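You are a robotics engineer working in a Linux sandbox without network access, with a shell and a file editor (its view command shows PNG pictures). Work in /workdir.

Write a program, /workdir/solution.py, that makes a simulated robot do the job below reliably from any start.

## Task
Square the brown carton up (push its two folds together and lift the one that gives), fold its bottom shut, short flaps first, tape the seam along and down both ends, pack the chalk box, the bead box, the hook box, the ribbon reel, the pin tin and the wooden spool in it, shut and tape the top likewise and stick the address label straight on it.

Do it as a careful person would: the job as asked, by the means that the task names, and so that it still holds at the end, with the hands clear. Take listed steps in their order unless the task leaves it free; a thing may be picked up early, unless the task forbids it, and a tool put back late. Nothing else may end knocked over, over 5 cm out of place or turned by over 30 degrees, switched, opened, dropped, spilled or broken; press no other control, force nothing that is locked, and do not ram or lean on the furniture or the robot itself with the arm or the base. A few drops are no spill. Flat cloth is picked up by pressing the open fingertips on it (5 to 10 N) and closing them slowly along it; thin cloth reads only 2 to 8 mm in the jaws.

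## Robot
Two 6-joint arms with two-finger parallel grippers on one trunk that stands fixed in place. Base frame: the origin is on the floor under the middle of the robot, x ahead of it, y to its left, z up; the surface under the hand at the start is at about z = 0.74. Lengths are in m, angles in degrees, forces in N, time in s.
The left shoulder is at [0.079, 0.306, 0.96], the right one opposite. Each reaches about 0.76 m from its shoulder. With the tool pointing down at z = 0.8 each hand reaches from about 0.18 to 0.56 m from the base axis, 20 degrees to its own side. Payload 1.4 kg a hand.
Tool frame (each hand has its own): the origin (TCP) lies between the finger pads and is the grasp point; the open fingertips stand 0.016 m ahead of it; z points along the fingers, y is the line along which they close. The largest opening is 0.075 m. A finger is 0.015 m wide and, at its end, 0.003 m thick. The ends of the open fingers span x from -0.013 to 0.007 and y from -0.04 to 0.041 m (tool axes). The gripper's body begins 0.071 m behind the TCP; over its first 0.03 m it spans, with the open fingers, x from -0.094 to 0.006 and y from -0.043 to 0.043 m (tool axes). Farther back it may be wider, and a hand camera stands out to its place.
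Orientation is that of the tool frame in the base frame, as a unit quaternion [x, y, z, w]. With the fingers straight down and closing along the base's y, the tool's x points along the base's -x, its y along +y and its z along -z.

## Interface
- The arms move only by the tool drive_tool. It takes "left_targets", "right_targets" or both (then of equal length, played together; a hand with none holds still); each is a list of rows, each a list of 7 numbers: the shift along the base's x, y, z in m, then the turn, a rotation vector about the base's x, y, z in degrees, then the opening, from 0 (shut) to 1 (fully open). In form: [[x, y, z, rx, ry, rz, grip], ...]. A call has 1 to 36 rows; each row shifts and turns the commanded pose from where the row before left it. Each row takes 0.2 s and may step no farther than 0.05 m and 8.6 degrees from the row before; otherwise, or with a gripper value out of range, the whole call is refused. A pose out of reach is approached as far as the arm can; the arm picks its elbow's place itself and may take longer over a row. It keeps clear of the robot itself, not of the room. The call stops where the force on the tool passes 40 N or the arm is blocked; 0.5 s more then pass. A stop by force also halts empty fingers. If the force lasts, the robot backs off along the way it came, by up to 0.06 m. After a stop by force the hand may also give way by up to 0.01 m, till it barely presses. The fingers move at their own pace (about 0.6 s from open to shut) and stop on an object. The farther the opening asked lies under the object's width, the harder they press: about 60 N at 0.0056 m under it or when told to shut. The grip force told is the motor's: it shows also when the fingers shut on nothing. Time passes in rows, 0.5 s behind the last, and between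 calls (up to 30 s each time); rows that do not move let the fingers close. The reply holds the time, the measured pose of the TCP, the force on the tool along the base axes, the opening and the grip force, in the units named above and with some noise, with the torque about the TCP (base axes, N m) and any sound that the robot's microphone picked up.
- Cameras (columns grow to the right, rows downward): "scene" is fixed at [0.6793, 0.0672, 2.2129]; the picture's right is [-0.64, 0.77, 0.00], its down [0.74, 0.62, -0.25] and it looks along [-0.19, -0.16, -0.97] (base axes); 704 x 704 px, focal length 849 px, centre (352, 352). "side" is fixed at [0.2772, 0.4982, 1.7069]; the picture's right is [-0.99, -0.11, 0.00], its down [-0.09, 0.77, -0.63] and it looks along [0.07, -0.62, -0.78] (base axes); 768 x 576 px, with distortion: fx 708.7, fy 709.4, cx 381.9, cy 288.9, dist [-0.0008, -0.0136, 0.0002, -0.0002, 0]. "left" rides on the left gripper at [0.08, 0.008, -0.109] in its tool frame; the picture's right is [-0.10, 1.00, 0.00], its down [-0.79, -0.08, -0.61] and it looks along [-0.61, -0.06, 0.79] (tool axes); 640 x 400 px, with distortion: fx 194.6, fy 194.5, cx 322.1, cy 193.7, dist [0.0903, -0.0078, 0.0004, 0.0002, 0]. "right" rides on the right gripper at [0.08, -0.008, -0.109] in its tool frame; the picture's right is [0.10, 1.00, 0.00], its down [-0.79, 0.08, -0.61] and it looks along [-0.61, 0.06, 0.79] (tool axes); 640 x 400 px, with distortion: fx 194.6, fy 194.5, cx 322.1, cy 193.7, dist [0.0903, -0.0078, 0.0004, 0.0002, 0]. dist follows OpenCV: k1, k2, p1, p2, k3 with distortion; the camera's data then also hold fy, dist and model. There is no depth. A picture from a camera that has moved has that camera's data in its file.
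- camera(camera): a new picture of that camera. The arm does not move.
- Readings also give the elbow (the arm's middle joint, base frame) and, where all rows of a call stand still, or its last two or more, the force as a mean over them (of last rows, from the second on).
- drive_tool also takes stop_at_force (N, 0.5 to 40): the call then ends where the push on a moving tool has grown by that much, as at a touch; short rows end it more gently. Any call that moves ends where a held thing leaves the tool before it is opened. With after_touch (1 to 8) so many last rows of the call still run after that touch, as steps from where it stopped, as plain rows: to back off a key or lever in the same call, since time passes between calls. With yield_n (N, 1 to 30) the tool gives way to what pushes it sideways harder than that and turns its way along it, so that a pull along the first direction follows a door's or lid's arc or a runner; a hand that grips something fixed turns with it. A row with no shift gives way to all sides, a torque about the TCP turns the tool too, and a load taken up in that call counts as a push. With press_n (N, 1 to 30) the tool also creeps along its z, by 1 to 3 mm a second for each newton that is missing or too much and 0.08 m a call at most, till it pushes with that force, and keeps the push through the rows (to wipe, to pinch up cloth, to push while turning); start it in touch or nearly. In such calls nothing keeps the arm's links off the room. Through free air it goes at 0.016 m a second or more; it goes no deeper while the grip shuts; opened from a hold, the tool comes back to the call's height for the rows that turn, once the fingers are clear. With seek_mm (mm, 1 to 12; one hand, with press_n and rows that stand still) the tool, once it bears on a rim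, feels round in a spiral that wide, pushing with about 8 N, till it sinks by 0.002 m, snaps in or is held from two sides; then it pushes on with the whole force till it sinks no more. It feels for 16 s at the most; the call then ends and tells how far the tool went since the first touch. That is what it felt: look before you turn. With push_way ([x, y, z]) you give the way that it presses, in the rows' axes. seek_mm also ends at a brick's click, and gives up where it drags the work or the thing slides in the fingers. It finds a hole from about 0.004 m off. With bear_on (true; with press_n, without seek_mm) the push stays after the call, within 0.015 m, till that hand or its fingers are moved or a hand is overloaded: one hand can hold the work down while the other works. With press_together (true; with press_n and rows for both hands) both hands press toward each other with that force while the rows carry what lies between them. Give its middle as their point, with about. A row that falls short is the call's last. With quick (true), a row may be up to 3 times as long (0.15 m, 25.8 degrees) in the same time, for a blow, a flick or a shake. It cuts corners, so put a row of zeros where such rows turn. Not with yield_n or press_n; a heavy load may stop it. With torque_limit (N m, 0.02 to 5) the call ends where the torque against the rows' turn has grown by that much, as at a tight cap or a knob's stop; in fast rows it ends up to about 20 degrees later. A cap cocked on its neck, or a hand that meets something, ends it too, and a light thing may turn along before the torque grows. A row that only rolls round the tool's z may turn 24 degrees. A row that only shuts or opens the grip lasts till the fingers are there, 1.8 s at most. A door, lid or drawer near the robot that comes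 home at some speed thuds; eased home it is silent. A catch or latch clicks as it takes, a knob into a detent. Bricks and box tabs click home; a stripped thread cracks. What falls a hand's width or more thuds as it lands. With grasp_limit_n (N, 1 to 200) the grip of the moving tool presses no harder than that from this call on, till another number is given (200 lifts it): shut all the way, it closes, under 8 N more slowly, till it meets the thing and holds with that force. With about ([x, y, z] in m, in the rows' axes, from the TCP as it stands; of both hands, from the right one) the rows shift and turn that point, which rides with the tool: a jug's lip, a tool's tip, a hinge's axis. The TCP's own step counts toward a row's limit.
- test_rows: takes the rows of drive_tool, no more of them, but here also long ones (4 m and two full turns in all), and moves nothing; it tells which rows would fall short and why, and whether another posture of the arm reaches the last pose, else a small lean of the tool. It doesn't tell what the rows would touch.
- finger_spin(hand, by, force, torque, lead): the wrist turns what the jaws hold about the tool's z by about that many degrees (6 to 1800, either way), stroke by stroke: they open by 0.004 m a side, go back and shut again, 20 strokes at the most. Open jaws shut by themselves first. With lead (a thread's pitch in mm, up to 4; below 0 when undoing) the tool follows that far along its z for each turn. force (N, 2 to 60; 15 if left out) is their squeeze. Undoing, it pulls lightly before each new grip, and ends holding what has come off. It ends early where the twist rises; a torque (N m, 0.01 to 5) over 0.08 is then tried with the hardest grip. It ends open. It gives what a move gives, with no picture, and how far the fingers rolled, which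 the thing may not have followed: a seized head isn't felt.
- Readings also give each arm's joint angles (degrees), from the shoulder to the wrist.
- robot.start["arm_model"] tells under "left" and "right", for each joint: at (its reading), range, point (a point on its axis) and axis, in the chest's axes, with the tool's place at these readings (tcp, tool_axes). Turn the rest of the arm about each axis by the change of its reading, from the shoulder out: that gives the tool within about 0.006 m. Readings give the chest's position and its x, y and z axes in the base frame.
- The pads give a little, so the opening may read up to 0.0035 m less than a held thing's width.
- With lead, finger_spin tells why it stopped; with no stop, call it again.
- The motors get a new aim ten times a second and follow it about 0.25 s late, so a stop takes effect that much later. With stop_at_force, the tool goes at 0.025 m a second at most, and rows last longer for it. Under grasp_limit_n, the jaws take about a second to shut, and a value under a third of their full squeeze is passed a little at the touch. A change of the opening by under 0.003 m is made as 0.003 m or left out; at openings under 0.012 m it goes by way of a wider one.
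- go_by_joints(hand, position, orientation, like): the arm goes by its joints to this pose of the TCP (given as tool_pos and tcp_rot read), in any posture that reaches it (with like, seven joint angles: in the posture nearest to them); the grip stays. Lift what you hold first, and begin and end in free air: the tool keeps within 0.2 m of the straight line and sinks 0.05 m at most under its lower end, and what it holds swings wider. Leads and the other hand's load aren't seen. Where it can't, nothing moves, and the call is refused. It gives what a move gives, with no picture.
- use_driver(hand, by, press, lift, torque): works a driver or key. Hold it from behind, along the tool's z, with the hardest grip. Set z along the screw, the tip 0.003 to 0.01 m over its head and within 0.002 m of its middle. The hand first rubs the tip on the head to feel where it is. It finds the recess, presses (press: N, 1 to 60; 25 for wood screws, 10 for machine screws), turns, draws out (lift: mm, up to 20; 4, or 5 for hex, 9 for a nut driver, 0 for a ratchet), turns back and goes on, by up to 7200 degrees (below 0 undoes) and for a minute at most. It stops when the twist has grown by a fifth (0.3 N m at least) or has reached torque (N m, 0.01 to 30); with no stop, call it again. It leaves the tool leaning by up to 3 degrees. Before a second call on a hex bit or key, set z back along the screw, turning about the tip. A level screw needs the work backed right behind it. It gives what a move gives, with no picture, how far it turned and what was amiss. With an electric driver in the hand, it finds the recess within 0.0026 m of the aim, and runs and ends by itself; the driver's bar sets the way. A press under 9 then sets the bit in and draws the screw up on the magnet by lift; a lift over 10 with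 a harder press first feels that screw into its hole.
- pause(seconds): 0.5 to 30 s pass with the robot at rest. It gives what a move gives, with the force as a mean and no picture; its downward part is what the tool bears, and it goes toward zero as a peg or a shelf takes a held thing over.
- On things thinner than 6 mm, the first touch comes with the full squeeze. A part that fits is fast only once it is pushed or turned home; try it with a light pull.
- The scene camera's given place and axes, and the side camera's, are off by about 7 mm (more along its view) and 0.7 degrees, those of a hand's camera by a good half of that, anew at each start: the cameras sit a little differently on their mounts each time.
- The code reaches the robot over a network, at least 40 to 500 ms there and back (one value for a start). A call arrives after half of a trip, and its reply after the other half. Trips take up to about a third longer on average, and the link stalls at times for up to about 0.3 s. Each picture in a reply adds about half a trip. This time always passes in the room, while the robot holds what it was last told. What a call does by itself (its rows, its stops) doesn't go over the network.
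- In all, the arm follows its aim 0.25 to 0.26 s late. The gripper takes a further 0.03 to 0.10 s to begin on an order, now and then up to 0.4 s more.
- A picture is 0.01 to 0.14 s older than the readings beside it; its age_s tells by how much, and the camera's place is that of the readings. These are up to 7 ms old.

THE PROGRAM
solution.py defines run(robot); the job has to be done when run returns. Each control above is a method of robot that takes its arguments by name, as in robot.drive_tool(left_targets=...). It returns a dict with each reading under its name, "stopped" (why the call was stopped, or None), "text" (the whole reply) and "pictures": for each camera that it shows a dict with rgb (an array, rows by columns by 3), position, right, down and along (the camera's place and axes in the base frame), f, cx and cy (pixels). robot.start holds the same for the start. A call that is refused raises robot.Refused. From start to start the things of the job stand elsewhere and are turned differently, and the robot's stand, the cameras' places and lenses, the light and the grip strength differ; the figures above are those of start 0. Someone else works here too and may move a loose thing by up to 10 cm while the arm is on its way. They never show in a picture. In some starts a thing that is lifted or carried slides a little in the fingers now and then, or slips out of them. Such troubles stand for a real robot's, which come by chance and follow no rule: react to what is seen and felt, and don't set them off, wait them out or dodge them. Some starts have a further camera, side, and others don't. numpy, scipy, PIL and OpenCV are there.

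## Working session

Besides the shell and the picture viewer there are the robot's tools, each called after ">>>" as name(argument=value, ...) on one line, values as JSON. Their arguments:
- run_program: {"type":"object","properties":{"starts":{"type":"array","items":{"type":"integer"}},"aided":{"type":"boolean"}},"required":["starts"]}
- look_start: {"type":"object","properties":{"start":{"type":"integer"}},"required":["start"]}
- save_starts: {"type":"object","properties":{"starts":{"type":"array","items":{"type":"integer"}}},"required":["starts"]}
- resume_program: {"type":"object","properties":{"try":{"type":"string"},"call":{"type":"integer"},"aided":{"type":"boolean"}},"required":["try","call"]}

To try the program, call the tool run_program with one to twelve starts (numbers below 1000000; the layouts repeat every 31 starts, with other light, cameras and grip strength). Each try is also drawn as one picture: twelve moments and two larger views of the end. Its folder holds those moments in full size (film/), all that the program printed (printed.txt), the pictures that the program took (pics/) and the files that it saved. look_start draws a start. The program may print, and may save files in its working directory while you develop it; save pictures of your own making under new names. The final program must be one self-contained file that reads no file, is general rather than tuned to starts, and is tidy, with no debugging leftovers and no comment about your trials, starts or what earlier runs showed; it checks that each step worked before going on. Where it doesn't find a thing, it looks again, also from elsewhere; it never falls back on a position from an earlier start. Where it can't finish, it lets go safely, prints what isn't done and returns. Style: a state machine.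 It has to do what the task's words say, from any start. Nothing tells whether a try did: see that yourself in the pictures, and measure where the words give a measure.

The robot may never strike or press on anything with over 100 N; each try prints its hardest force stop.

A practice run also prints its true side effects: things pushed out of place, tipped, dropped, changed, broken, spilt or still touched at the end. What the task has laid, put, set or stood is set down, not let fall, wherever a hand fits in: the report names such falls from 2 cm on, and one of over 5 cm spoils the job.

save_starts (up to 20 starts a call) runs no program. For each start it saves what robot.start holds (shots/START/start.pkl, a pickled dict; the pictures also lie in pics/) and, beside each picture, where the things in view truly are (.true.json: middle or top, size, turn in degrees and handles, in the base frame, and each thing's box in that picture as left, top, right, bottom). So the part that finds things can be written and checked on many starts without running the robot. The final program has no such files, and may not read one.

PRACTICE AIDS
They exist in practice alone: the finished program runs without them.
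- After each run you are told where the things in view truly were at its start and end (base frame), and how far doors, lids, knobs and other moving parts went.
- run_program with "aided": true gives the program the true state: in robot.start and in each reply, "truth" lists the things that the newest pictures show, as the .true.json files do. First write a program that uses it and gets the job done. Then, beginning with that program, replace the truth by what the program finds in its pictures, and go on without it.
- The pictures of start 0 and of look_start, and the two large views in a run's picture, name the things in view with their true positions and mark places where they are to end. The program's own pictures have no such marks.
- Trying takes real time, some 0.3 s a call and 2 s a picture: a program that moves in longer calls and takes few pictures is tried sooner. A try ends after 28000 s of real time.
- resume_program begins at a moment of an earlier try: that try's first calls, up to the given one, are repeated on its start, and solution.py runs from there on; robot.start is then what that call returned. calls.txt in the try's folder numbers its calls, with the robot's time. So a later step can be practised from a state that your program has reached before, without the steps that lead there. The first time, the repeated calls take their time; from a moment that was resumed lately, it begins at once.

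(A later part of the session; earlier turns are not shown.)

```bash
cd /workdir; sed -n 1,400p src/plan.py
```

```text
from room import *


# ---------------------------------------------------------------- poses for the work on the carton

def lying_flat(middle, yaw):
    e = heading(yaw)
    return Carton(frame(vec(*middle[:2], TABLE + BOARD) - WIDTH / 2 * e, np.column_stack([e, UP, cross(e, UP)])), 2)


def upright(middle, yaw, sealed, **flaps):
    z = TABLE + RIM['N'] + (BOARD if sealed else FLAP)
    return Carton(frame(vec(*middle[:2], z) - WIDTH / 2 * heading(yaw + 90), rz(yaw)), 90, flaps, sealed)


def near_foot(C):
    return vec(*(C.T[:3, 3] - BOARD * C.f)[:2], TABLE)


def tilted(C, angle):
    """A standing carton, tipped toward the robot over its near lower edge."""
    return C.but(about(near_foot(C), turn(C.e, angle)) @ C.T)


def rolled_up(C):
    """The standing carton that would become this lying one if it were tipped over."""
    standing_here = upright(C.middle, C.yaw, C.sealed).but(skew=C.skew)
    return standing_here.but(shifted(standing_here.T, (C.T - tilted(standing_here, 90).T)[:3, 3] * (1, 1, 0)))


def free_room(C, room, blocks):
    """How many millimetres the carton stays clear of the blocks and of the table's front edge."""
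    P = C.points()
    return 1000 * min(distances(P, blocks).min() - 0.008, room.inland(P) - 0.005)


def pin_pose(C, R, along):
    return tipped(C.T[:3, 3] + along * C.e + (RIM['L'] + FLAP) * C.w, R)


def fold_pose(C, R, depth, angle):
    return tipped(C.T[:3, 3] + LENGTH / 2 * C.e + depth * C.w + WIDTH * C.but(skew=angle).g, R)


def plan_squaring(C, blocks):
    """How the left hand pins the lower layer and how the right one lifts the right fold."""
    pins = [(axes(-UP - ahead * C.w + aside * C.e, -C.w), along)
            for ahead, aside, along in variants((0.72, 0.58, 0.45), (0.3, 0.6, 0.9), (0.02, -0.01, -0.04))]
    lifters = [(pointing(C.yaw + 180 + az, dip, roll), depth)
               for az, dip, roll, depth in variants((-10, -35, 15), (63, 55, 72), (90, -90), (0.035, -0.02))]
    margin, lifter = best(lifters, lambda o: (comfort({'right': fold_pose(C, *o, a)}, 0, blocks) for a in (2, 90, 135)))
    if margin < 0:
        return margin, None
    shapes = {a: blocks + C.but(skew=a).blocks() for a in (135, 2, 90, 60)}

    def margins(option):
        for a in shapes:
            yield comfort({'left': pin_pose(C, *option), 'right': fold_pose(C, *lifter, a)}, 0, shapes[a])

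    margin, pin = best(pins, margins, 12)
    return margin, (pin, lifter)


def folds(C, depth, out=0.011):
    """Points beside the flat carton's two folds, one for each hand."""
    left = C.T[:3, 3] - (LENGTH / 2 + out) * C.e + depth * C.w
    return {'left': left, 'right': left + (LENGTH + WIDTH + 2 * out) * C.e}


ROLLS = (-90, -45, 0, 45, 90)
BITING = [(45, 30, -30), (45, 30, 0), (0, 10, -90), (15, 10, -90), (30, 25, 0), (55, 30, -15), (45, 40, -15), (30, 50, -15),
          (0, 50, 0), (0, 50, -45), (0, 50, -90)]


def clamping(points, hand, option):
    """One of two hands whose shut fingertips hold the carton between them at a pair of points."""
    swing, dip, roll = option
    return tipped(points[hand], pointing(azimuth(points[other(hand)] - points[hand]) + SIDE[hand] * swing, dip, SIDE[hand] * roll))


def plan_clamp(stations, options, enough=15.0):
    """For each hand, how it points while the carton is taken through stations: pairs of points and the blocks there."""
    plans = {}
    for hand in HANDS:
        def margins(option):
            for points, blocks in stations:
                yield comfort({h: clamping(points, h, o) for h, o in (plans | {hand: option}).items()}, 0, blocks)

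        margin, plans[hand] = best(options, margins, enough)
    return margin, plans


def plan_slide(C, goal, blocks):
    def plan(depth):
        return plan_clamp([(folds(c, depth), blocks) for c in (C, goal)], variants((10, 30, -10, 45), (55, 65, 45, 75, 35), ROLLS))

    margin, depth = best((0, 0.04, -0.04, 0.08, -0.08), lambda d: [plan(d)[0]], 10)
    return margin, (plan(depth)[1], depth)


def squaring_margins(C, room, blocks):
    yield 1000 * min(distances(C.but(skew=a).points(), blocks).min() for a in (135, 2)) + 3
    yield 1000 * room.inland(pin_pose(C, np.eye(3), 0)[:3, 3]) - 30
    yield plan_squaring(C, blocks)[0]


def squaring_place(C, room, blocks):
    """The nearest place where the flat carton can be squared up."""
    middle = C.T[:3, 3] + WIDTH / 2 * C.e
    yaws = sorted([C.yaw, -110, -102, -94, -86], key=lambda yaw: abs(yaw - C.yaw))
    margin, spot = best(places(*middle[:2], yaws), lambda spot: squaring_margins(lying_flat(*spot), room, blocks), 10)
    return margin, lying_flat(*spot)


def on_far_flap(C, dip, roll, above=0.0):
    """The hand with its jaws round the edge of the far flap, or with their middle that much above it."""
    R = pointing(C.yaw + 90, dip, roll)
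    edge = C.hinge('F')[0] + FLAP * turn(C.e, C.flaps['F']) @ C.w + BOARD / 2 * C.f
    return frame(edge + 0.011 * R[:, 2] + above * cross(C.e, R[:, 2]), R)


def raising(C, end, dip, roll, height):
    """Carton and hand on the way from lying or standing to standing elsewhere, held by the far flap from the third step on.

    The flap of a lying carton first rests on the lower jaw."""
    if C.w[2] < 0.5:
        start, steps = rolled_up(C), [(0, 90, 0, 0.008), (0, 78, 0, 0.015), (0, 62, 0, 0.008), (0.15, 50, 0.7 * height, 0), (0.6, 38, height, 0)]
    else:
        start, steps = C, [(0, 0, 0, 0)] * 3 + [(0, 14, 0, 0), (0, 26, height, 0)]
    poses = []
    for share, tilt, lift, above in steps + [(1, 26, height, 0), (1, 14, 0.002, 0), (1, 7, 0, 0)]:
        c = tilted(start.but(blend(start.T, end.T, share)), tilt)
        c = c.but(shifted(c.T, lift * UP), **C.flaps)
        poses.append((c, on_far_flap(c, float(np.clip(94 - tilt, dip, 79)), roll, above)))
    return poses


def before_shearing(goal):
    """Where an open carton is first set down, as squaring it draws it to the left."""
    return goal.but(shifted(goal.T, (0 if goal.sealed else 0.018) * goal.e))


def set_down(leaning, roll):
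    return on_far_flap(tilted(leaning, -6), 71, roll)


def plan_raising(C, end, blocks):
    def margins(option):
        steps = raising(C, end, *option)
        for T in (backed(steps[0][1], 0.035), backed(set_down(steps[-1][0], option[1]), 0.036)):
            yield comfort({'right': T}, 0.04, blocks) + 4
        for c, T in steps[::-1]:
            yield comfort({'right': T}, 0, blocks)
        for c, T in steps[3:-1]:
            yield 1000 * distances(c.points(), blocks).min()

    return best(variants((30, 37, 44), (-90, 90), (0.02, 0.06)), margins, 8)


SWING_HEIGHT, PIVOT, HANDLE = 0.09, (-0.058, -0.032), (0.0, 0.03)


def ends(C, place, out=0.0, lift=0.0):
    """The points of the two end walls at a place across the carton and up from its middle."""
    return {h: C.middle + place[0] * C.g + (place[1] + lift) * UP - SIDE[h] * (END + out) * C.e for h in HANDS}


def plan_carry(C, goal, blocks):
    stations = [(ends(c, HANDLE, out), blocks + [c.solid()]) for c in (C, goal) for out in (0, 0.02)]
    return plan_clamp(stations, variants((10, 35, 55, 70, 85), (55, 45, 65, 75), ROLLS))


def swung(C, angle):
    return C.but(shifted(about(ends(C, PIVOT)['left'], turn(C.e, -angle)) @ C.T, SWING_HEIGHT * UP))


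def turned_over(C):
    """The lying carton that a standing one swings into. Its open end is now the one that is worked on."""
    T = swung(C, 90).T @ frame(WIDTH * heading(C.skew), rx(180))
    return Carton(shifted(T, (TABLE + BOARD - T[2, 3]) * UP - 0.05 * C.f), 180 - C.skew, sealed=True)


def plan_swing(C, blocks, tried=()):
    around = blocks + [Block(frame(C.middle, rz(C.yaw)), (END, 0.17, 0.2), True)]
    stations = [(ends(C, PIVOT, *place), around) for place in ((0, 0), (0, SWING_HEIGHT), (0.02, 0))]
    return plan_clamp(stations, [option for option in BITING if option not in tried], 8)


def bent(C, k, T, angle):
    """Where a hand that holds a flap comes to be when the flap is bent inward by an angle."""
    p, n, _ = C.hinge(k)
    return about(p, turn(cross(UP, n), angle)) @ T


BEND, PRESS, DEPTH = {'L': 48, 'R': 48, 'N': 88, 'F': 88}, 128, 0.034


def flap_hold(C, k, hand, lean, along, s):
    """The hand on an upright flap: from above near its middle, from the side near its end."""
    p, n, t = C.hinge(k)
    if along < 0.09:
        return frame(p + 0.063 * UP - BOARD / 2 * n + along * t, axes(turn(n, lean) @ -UP, s * n))
    return frame(p + 0.06 * UP - BOARD / 2 * n - along * SIDE[hand] * t, axes(heading(azimuth(SIDE[hand] * t), lean), s * n))


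def plan_bend(C, k, angle, blocks, goal=None):
    """A hand and its hold on a flap, with which it can draw the carton to the goal and bend the flap."""
    goal = goal or C
    here, there = (blocks + c.blocks(without=k) for c in (C, goal))
    if k in 'LR' or angle < 0:
        holds = variants(HANDS[::-1], (0, 15, -15, 30, -30, 45, -45), (0, -0.025, 0.025), (1, -1))
    else:
        holds = [(hand, *hold) for hand in HANDS for hold in variants((20, 10, 30, 0, 40), [0.098], (1, -1))]

    def margins(hold):
        first, last, left = (bent(c, k, flap_hold(c, k, *hold), a) for c, a in ((C, C.flaps[k]), (goal, angle), (goal, 0.55 * angle)))
        for pose, around in ((last, there), (backed(first, 0.045), here), (first, here), (backed(left, 0.04), there)):
            yield comfort({hold[0]: pose}, 0.03, around)

    return best(holds, margins)


def pressing(C, hand, option, angle):
    """The pose with the fingertips on a short flap at an angle, the point that they touch and the way that they push."""
    swing, dip, roll = option
    p, n, _ = C.hinge('L' if hand == 'left' else 'R')
    c, s = cos_sin(angle)
    point, push = p + 0.06 * (c * UP + s * n), c * n - s * UP
    R = pointing(azimuth(n) + SIDE[hand] * swing, dip - 10 * ramp(-angle, -PRESS, -85), SIDE[hand] * roll)
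    return tipped(point - (BOARD + 0.003) * push, R), point, push


def plan_press(C, blocks):
    """For each hand, how it points while it presses its short flap down."""
    shapes = {a: blocks + C.but(L=a, R=a).blocks() for a in (PRESS, 30, 90)}
    options = variants((0, 15, 30, -15, 45), (55, 62, 70), (0, 20, -20, 40, -40))
    plans = {}
    for hand in HANDS:
        def margins(option):
            for a in shapes:
                yield comfort({h: pressing(C, h, o, a)[0] for h, o in (plans | {hand: option}).items()}, 0, shapes[a])

        margin, plans[hand] = best(options, margins)
    return margin, plans


def astride(C, k, option, opening, depth):
    """The hand with one jaw on the outside of an end wall and its fingertips at a depth under the crease."""
    _, dip, along, roll = option
    p, n, t = C.hinge(k)
    return tipped(p + (opening / 2 - BOARD) * n + along * t - depth * UP, pointing(azimuth(t), dip, roll))


def plan_squeeze(C, k, blocks):
    around = blocks + C.but(L=90, R=90).blocks(without=k)

    def margins(option):
        for opening, depth in ((0.07, -0.05), (0.056, DEPTH), (0.014, DEPTH)):
            yield comfort({option[0]: astride(C, k, option, opening, depth)}, opening, around)

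    return best(variants(HANDS[::-1], (84, 78, 90, 96), (-0.03, -0.045, -0.015), [0]), margins, 6)


# ---------------------------------------------------------------- poses for the work with the tape gun

ROLLER, ROLLER_RADIUS, GUN_MIDDLE, GUN_WEIGHT = vec(0.232, -0.035, 0), 0.014, vec(0.112, 0.01, 0), 3.7
GUN_BALLS = np.array([[u, v, 0, r] for u, v, r in [
    (-0.04, 0, 0.022), (-0.015, 0, 0.022), (0.01, 0, 0.022), (0.06, 0.005, 0.028), (0.1, 0.025, 0.035),
    (0.127, 0.05, 0.035), (0.127, 0, 0.035), (0.152, 0.025, 0.035), (0.19, -0.015, 0.03), (0.228, -0.03, 0.03)]])
PLAIN_HOLD = frame((0.05, 0, 0), pointing(0, 70))
WORK_HOLD = frame((0.04, 0, 0), pointing(0, 65, 180))


def gun_load(hold):
    return np.column_stack([apply(inv(hold), GUN_BALLS[:, :3]), GUN_BALLS[:, 3]])


def lying_gun(place, yaw):
    return frame((*place[:2], TABLE + 0.029), rz(yaw))


def over_gun(G, hold):
    """The pose above a lying gun from which the hand's camera sees all of it."""
    return backed(G @ frame((0.1 * max(hold[0, 0], 0), 0, 0)) @ hold, 0.1)


def gun_margins(G, hold, blocks):
    for T in (G @ hold, backed(G @ hold, 0.07), over_gun(G, hold)):
        yield comfort({'right': T}, 0.05, blocks)


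def gun_rest(home, room, blocks):
    """Where the gun can lie near its home so that it can be taken with either hold."""
    def margins(spot):
        G = lying_gun(*spot)
        P = apply(G, GUN_BALLS[:, :3])
        yield 1000 * min((distances(P, blocks) - GUN_BALLS[:, 3]).min() - 0.01, room.inland(P) - 0.01)
        for hold in (WORK_HOLD, PLAIN_HOLD):
            yield from gun_margins(G, hold, blocks)

    margin, spot = best(places(home.place[0] - 0.02, home.place[1] + 0.02, (30, 38, 46, 54, 62, 70)), margins, 10)
    return margin, lying_gun(*spot)


def working_gun(C, along, up, slope):
    """The gun with its roller over the seam and its handle rising toward the left at a slope."""
    c, s = cos_sin(slope)
    u, v = c * C.e - s * UP, s * C.e + c * UP
    return frame(C.top + along * C.e + up * UP, np.column_stack([u, v, cross(u, v)])) @ frame(-ROLLER)


PALM_SIDE = vec(-0.044, 0.043, -0.075)


def paddle_pose(C, option):
    swing, dip = option
    return frame(C.top - 0.05 * C.e, pointing(C.yaw + swing, dip, -90)) @ frame(-PALM_SIDE)


def steady_pose(C, option):
    swing, dip, roll = option
    return tipped(C.top - 0.075 * C.e + 0.058 * C.f, pointing(C.yaw + swing, dip, roll))


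def plan_holder(C, blocks, pose, options, gun_places):
    """How the left hand holds the carton down while the gun works at some places."""
    guns = [working_gun(C, *place) @ WORK_HOLD for place in gun_places]
    load, around = gun_load(WORK_HOLD)[:-2], blocks + [C.solid()]

    def margins(option):
        T = shifted(pose(C, option), 0.02 * UP)
        yield comfort({'left': T}, 0, around)
        for gun in guns:
            yield comfort({'left': T, 'right': gun}, 0, blocks, load)

    return best(options, margins)


def plan_paddle(C, blocks):
    return plan_holder(C, blocks, paddle_pose, variants((0, -8, 8), (10, 14)), [(0.16, -0.06, 88), (0.06, 0.014, 88)])


def plan_steady(C, blocks):
    return plan_holder(C, blocks, steady_pose, variants((-48, -38, -58), (18, 26), (-30, -50, -10)),
                       [(-0.13, -0.055, 38), (-0.15, -0.055, 55), (-0.11, 0.014, 45), (-0.04, 0.014, 60)])


# ---------------------------------------------------------------- poses for packing

FLOOR = TABLE + 0.008

# A slot is a place along and across the carton, from its middle, and a height over its floor.
SLOTS = {'chalk box': (0.047, 0.035, 0), 'bead box': (-0.004, 0.035, 0), 'hook box': (-0.055, 0.035, 0),
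         'ribbon reel': (-0.04, -0.02, 0), 'pin tin': (0.045, -0.02, 0), 'wooden spool': (0.002, -0.034, 0)}
TIPPING = 77


def column(slot):
    """Whether a slot is in the left end of the carton (-1), its middle (0) or its right end (1)."""
    return round(slot[0] / 0.05)


def crosswise(slot):
    """How the jaws are turned against an item that goes into a slot."""
    return 0 if column(slot) else 90


def girth(kind, yaw):
    """How wide an item is between jaws that are turned by a yaw from its own."""
    return SIZES[kind][int(abs(wrap(yaw, 180)) < 45)]


def gape(kind, yaw):
    """How far the jaws open to take an item that they are turned against by a yaw."""
    c, s = cos_sin(abs(wrap(yaw, 90)) if STENCILS[kind].period else 0)
    return (girth(kind, yaw) + 0.018 * s) / c + 0.018


def on_item(kind, place, yaw, lean, offset=0.0, tilt=0.0, middle=0.0):
    """The hand on an item on the table. It leans away from its camera's side, and its grip is off the middle the same way.

    It holds the item near its top, or at the height of its middle if that is given."""
    R, height = rz(yaw) @ rx(tilt) @ pointing(0, 90 + lean), SIZES[kind][2]
    if middle:
        return backed(frame(vec(*place[:2], TABLE + middle), R), 0.011)
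    lowest = min((R @ (x, y, TIP[2]))[2] for x in (-0.008, 0.008) for y in (-0.032, 0.032))
    return frame(vec(*place[:2], TABLE + max(0.004 - lowest, min(height - 0.014, height / 2 + 0.007))) + offset * heading(yaw), R)


def in_slot(C, name, slot, flip, lean, offset, tilt):
    """The hand that sets an item on its near or far edge in a slot."""
    place = vec(*C.middle[:2], FLOOR) + slot @ np.array([C.e, C.g, UP])
    edge = place - math.copysign(girth(name, crosswise(slot)) / 2, tilt) * C.f
    return about(edge, turn(C.e, tilt)) @ shifted(on_item(name, place, C.yaw + flip, lean, offset), (place[2] - TABLE) * UP)


def plan_slot(C, name, slot):
    walls, opening, boxy = C.blocks(), girth(name, crosswise(slot)) + 0.008, name in BOXES and column(slot)

    def margins(option):
```

```bash
cd /workdir; sed -n 400,630p src/plan.py
```

```text
    def margins(option):
        T = in_slot(C, name, *option)
        yield comfort({'right': T}, opening, walls) + 5
        yield comfort({'right': shifted(T, 0.19 * UP)}, opening, walls)

    flips = [180 * (column(slot) > 0)] if column(slot) else [0, 180]
    tilts = range(6, 30, 3) if slot[1] > 0.015 else range(6, -16, -3)
    return best(variants([slot], flips, range(0, 34, 2), (0, 0.005, 0.01) if boxy else [0], tilts), margins)


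def slot_blocks(name, slot):
    return item_blocks(name, slot, crosswise(slot), slot[2])


def headroom(along):
    """How high an item may reach there without keeping a short flap from being creased."""
    return float(np.clip(0.092 - math.sqrt(max(FLAP ** 2 - (LENGTH / 2 - abs(along)) ** 2, 0)), 0.029, 0.085))


def free_slots(name, contents):
    """The slots that an item can go into, the best first. The contents are blocks round the middle of the carton."""
    packed = [block for blocks in contents.values() for block in blocks]
    reserved = [slot_blocks(n, SLOTS[n]) for n in ITEMS if n not in (name, *contents)]

    def height(P, gap):
        return max([2 * b.half[2] for b in packed if distances(P, [b]).min() < gap], default=0.0)

    def footprint(slot):
        return np.vstack([apply(b.T, SHELL[SHELL[:, 2] == 0] * b.half * share) * (1, 1, 0) + (TABLE + 0.01) * UP
                          for b in slot_blocks(name, slot) for share in (0.5, 1)])

    if not height(footprint(SLOTS[name]), -0.0045):
        return [SLOTS[name]]
    slots = []
    for x, y in itertools.product(np.arange(-5, 6) * 0.01, np.arange(-5, 6) * 0.007):
        P, middle = footprint((x, y, 0)), vec(x, y, TABLE + 0.01)
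        fingers = middle + np.outer((1, -1), (0, girth(name, crosswise((x, y))) / 2, 0))
        up = max(height(P, 0.002), height(fingers, 0.009))
        if up + ITEMS[name][2] <= headroom(np.abs(P[:, 0]).max()):
            cost = math.dist((x, y), SLOTS[name][:2]) + 0.03 * sum(distances(P, blocks).min() < 0 for blocks in reserved)
            slots.append((cost + 6 * up + 0.3 * (height(middle[None], -0.009) < up), (x, y, up)))
    return [slot for _, slot in sorted(slots)[:15]]


def grip_margins(hand, T, opening, blocks):
    return (comfort({hand: pose}, opening, blocks) for pose in (T, over_item(T)))


def over_item(T):
    return shifted(backed(T, 0.03), 0.05 * UP)


def plan_grip(hand, seen, quarter, slant, blocks):
    """The best take of an item with a given hand and slant; quarter is that of the jaws on a box.

    A take is the hand, its yaw against the item's and its slant."""
    if STENCILS[seen.kind].period:
        yaws = quarter + vec(0, 180)
    else:
        yaws = azimuth(seen.place - arm_base(hand)) - seen.yaw + vec(*sorted(range(-105, 106, 15), key=abs))
    return best([(hand, yaw, slant) for yaw in yaws], lambda take: grip_margins(hand, taking(seen, take), gape(seen.kind, quarter), blocks))


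def taking(seen, take):
    return on_item(seen.kind, seen.place, seen.yaw + take[1], *take[2])


def plan_take(seen, blocks):
    """The plainest take of an item by either hand."""
    def margins(take):
        hand, yaw, slant = take
        opening = gape(seen.kind, yaw)
        cost = 0.15 * abs(slant[2]) + 300 * (opening - gape(seen.kind, 0))
        yield 3000 * (OPEN + 0.006 - opening)
        for margin in grip_margins(hand, taking(seen, take), opening, blocks):
            yield min(margin, 12 + 0.1 * margin - cost)

    most = min(28, 750 * SIZES[seen.kind][2])
    options = variants(HANDS, (0, 180, 90, -90), (0, 15, -15, 28, -28, 45), (0, -15, 15, -30, 30, -42, -50), (0, 0.5, -0.5, 1, -1))
    options = [(hand, quarter + askew, (lean, 0, share * most, 0)) for hand, quarter, askew, lean, share in options]
    for step in (7, 5, 3, 2):
        hand, yaw, (lean, _, tilt, _) = best(options, margins, 12)[1]
        options = [(hand, yaw + a, (lean + b, 0, np.clip(tilt + c, -most, most), 0)) for a, b, c in variants(*[(0, step, -step)] * 3)]
    return best(options, margins, 12)


def plan_tipping(seen, blocks):
    """A take of an item on its side or end from which the hand can swing over to lay it flat."""
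    slants = [(lean, 0, 0, SIZES[seen.kind][2] / 2) for lean in (36, -42, 30)]
    return max((plan_grip(hand, seen, 0, slant, blocks) for hand in HANDS for slant in slants), key=lambda plan: plan[0])


def tipped_flat(name, seen, take):
    """What the take of a tipped item has become once it lies flat."""
    hand, _, (lean, *_) = take
    return hand, 90 * seen.kind.endswith('side'), (lean - math.copysign(TIPPING, lean), 0, 0, ITEMS[name][2] / 2 + 0.006)


def plan_put(kind, take, wanted, room, blocks):
    """Where the hand that has taken an item puts it, if possible so that it lies as wanted, and the hand's pose there."""
    hand, yaw, (lean, offset, tilt, middle) = take
    quarter, slant = yaw - wrap(yaw, 90), (lean, offset, tilt / 2, middle)

    def margins(spot):
        yield 1000 * (min(distances(spot.place[None], blocks)[0], room.inland(spot.place) - 0.01) - STENCILS[kind].radius - 0.002)
        yield max(wanted(spot)[0] - 4, 2) if wanted else 20
        yield plan_grip(hand, spot, quarter, slant, blocks)[0]

    spots = places(0.37, 0.04, range(0, STENCILS[kind].period or 1, 20))
    margin, spot = best((Sighting(kind, vec(*p, TABLE + 0.01), turned) for p, turned in spots), margins, 12)
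    return margin, (spot, taking(spot, plan_grip(hand, spot, quarter, slant, blocks)[1]))


def plan_packing(C, name, contents, blocks):
    """How an item goes into the carton, and a function that plans the right hand's take of it where it is seen."""
    slot = best(free_slots(name, contents) or [SLOTS[name]], lambda slot: [plan_slot(C, name, slot)[0]], 2)[1]
    way_in = plan_slot(C, name, slot)[1]
    return way_in, lambda seen: plan_grip('right', seen, crosswise(slot), (*way_in[2:4], 0, 0), blocks)


def packing_margins(C, blocks):
    for k in 'LR':
        yield plan_squeeze(C, k, blocks)[0] + 5
    yield plan_slot(C, 'pin tin', SLOTS['pin tin'])[0] + 6
    yield from short_flap_margins(C, blocks)


# ---------------------------------------------------------------- poses for the label; its x runs away from the held end

def on_feeder(seen):
    return frame(seen.place, rz(seen.yaw + 90))


def label_place(C):
    return frame(C.top - 0.031 * C.f, rz(C.yaw))


def label_hold(swing, dip, side):
    return frame(vec(-0.048, 0, 0.006) - 0.006 * heading(swing), axes(heading(swing, dip), side * UP))


def between_pads(L, hold):
    """The frame in which the held end of the label lies flat between the pads; L is the level one."""
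    return L @ about(vec(LABEL_HELD, 0, 0), turn(cross(UP, hold[:3, 2]), -math.degrees(math.asin(hold[2, 2]))))


def over_label(T):
    return shifted(backed(T, 0.04), 0.07 * UP)


def plan_label(seen, C, blocks):
    around = blocks + [C.solid()]

    def margins(option):
        take, lay = (L @ label_hold(*option) for L in (on_feeder(seen), label_place(C)))
        for T in (take, backed(take, 0.035), over_label(take), shifted(take, 0.12 * UP), shifted(lay, 0.04 * UP - 0.07 * C.e)):
            yield comfort({'left': T}, 0.035, around)
        yield comfort({'left': shifted(lay, 0.005 * UP)}, 0, around) + 5

    return best(variants((0, -12, 12, -24, 24, -36, 36), (17, 24, 30), (1, -1)), margins, 8)


def dab(L, R, spot, up=0.0, force=0.0):
    point = apply(L, (*spot, up))
    return loaded('right', tipped(point, R), [(-force * UP, point)])


def plan_dab(C, left, blocks):
    """How the right hand points while it presses the label on, with the left one at a pose or away."""
    def margins(R):
        for x in (0.06, -0.05 if left is None else 0.02):
            poses = {'right': tipped(apply(label_place(C), (x, 0, 0)), R)} | ({} if left is None else {'left': shifted(left, 0.012 * UP)})
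            yield comfort(poses, 0, blocks + [C.solid()])

    return best((pointing(C.yaw + swing, dip) for swing, dip in variants((95, 110, 80), (62, 70, 54))), margins)


# ---------------------------------------------------------------- places for the carton

def places(x, y, yaws):
    """Places round a preferred one, the nearest first."""
    steps = np.arange(-7, 8) * 0.02
    grid = sorted(itertools.product(steps, steps, range(len(yaws))), key=lambda p: math.hypot(p[0], p[1], 0.025 * p[2]))
    return [((x + dx, y + dy), yaws[i]) for dx, dy, i in grid]


def best_place(spots, sealed, margins, room, blocks, enough=11.0):
    def all_margins(spot):
        C = upright(*spot, sealed)
        yield free_room(C, room, blocks)
        yield from margins(C, blocks)

    margin, spot = best(spots, all_margins, enough)
    return margin, upright(*spot, sealed)


def short_flap_margins(C, blocks):
    for hand in HANDS:
        yield max(spare(hand, ik(hand, pressing(C, hand, (swing, 55, 0), PRESS)[0])) for swing in (0, 30))
    yield plan_press(C, blocks)[0]
    for k in 'LR':
        yield plan_squeeze(C, k, blocks)[0] + 5
        yield plan_bend(C, k, BEND[k], blocks)[0]


def swinging_margins(C, blocks, start, end):
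    C = C.but(**SHUT)
    yield 1000 * min(distances(c.points(), blocks).min() for c in (swung(C, 30), swung(C, 60), turned_over(C))) - 10
    yield plan_raising(turned_over(C), end, blocks)[0] + 4
    yield plan_swing(C, blocks)[0]
    yield plan_carry(start, C, blocks)[0] + 6


def sealing_margins(C, blocks):
    for place in ((0.16, -0.06, 88), (-0.13, -0.055, 38)):
        yield comfort({'right': working_gun(C, *place) @ WORK_HOLD}, 0.02, blocks, gun_load(WORK_HOLD)[:-1])
    yield comfort({'left': paddle_pose(C, (0, 10))}, 0, blocks)
    for k in 'FN':
        yield plan_bend(C.but(L=85, R=85, N=40 * (k == 'F')), k, BEND[k], blocks)[0] + 2
    yield plan_paddle(C, blocks)[0]
    yield plan_steady(C, blocks)[0]


FOLDING_SPOTS = places(0.42, -0.17, (-78, -86, -70))
SEALING_SPOTS = places(0.475, -0.22, (-52, -57, -47, -62, -42))
SWINGING_SPOTS = places(0.5, -0.2, (-76, -84, -68))
PACKING_SPOTS = places(0.44, -0.22, (-72, -78, -66))
WORK_ZONE = standing((0.56, -0.25), 12, (0.52, 0.4, 0.05))
```

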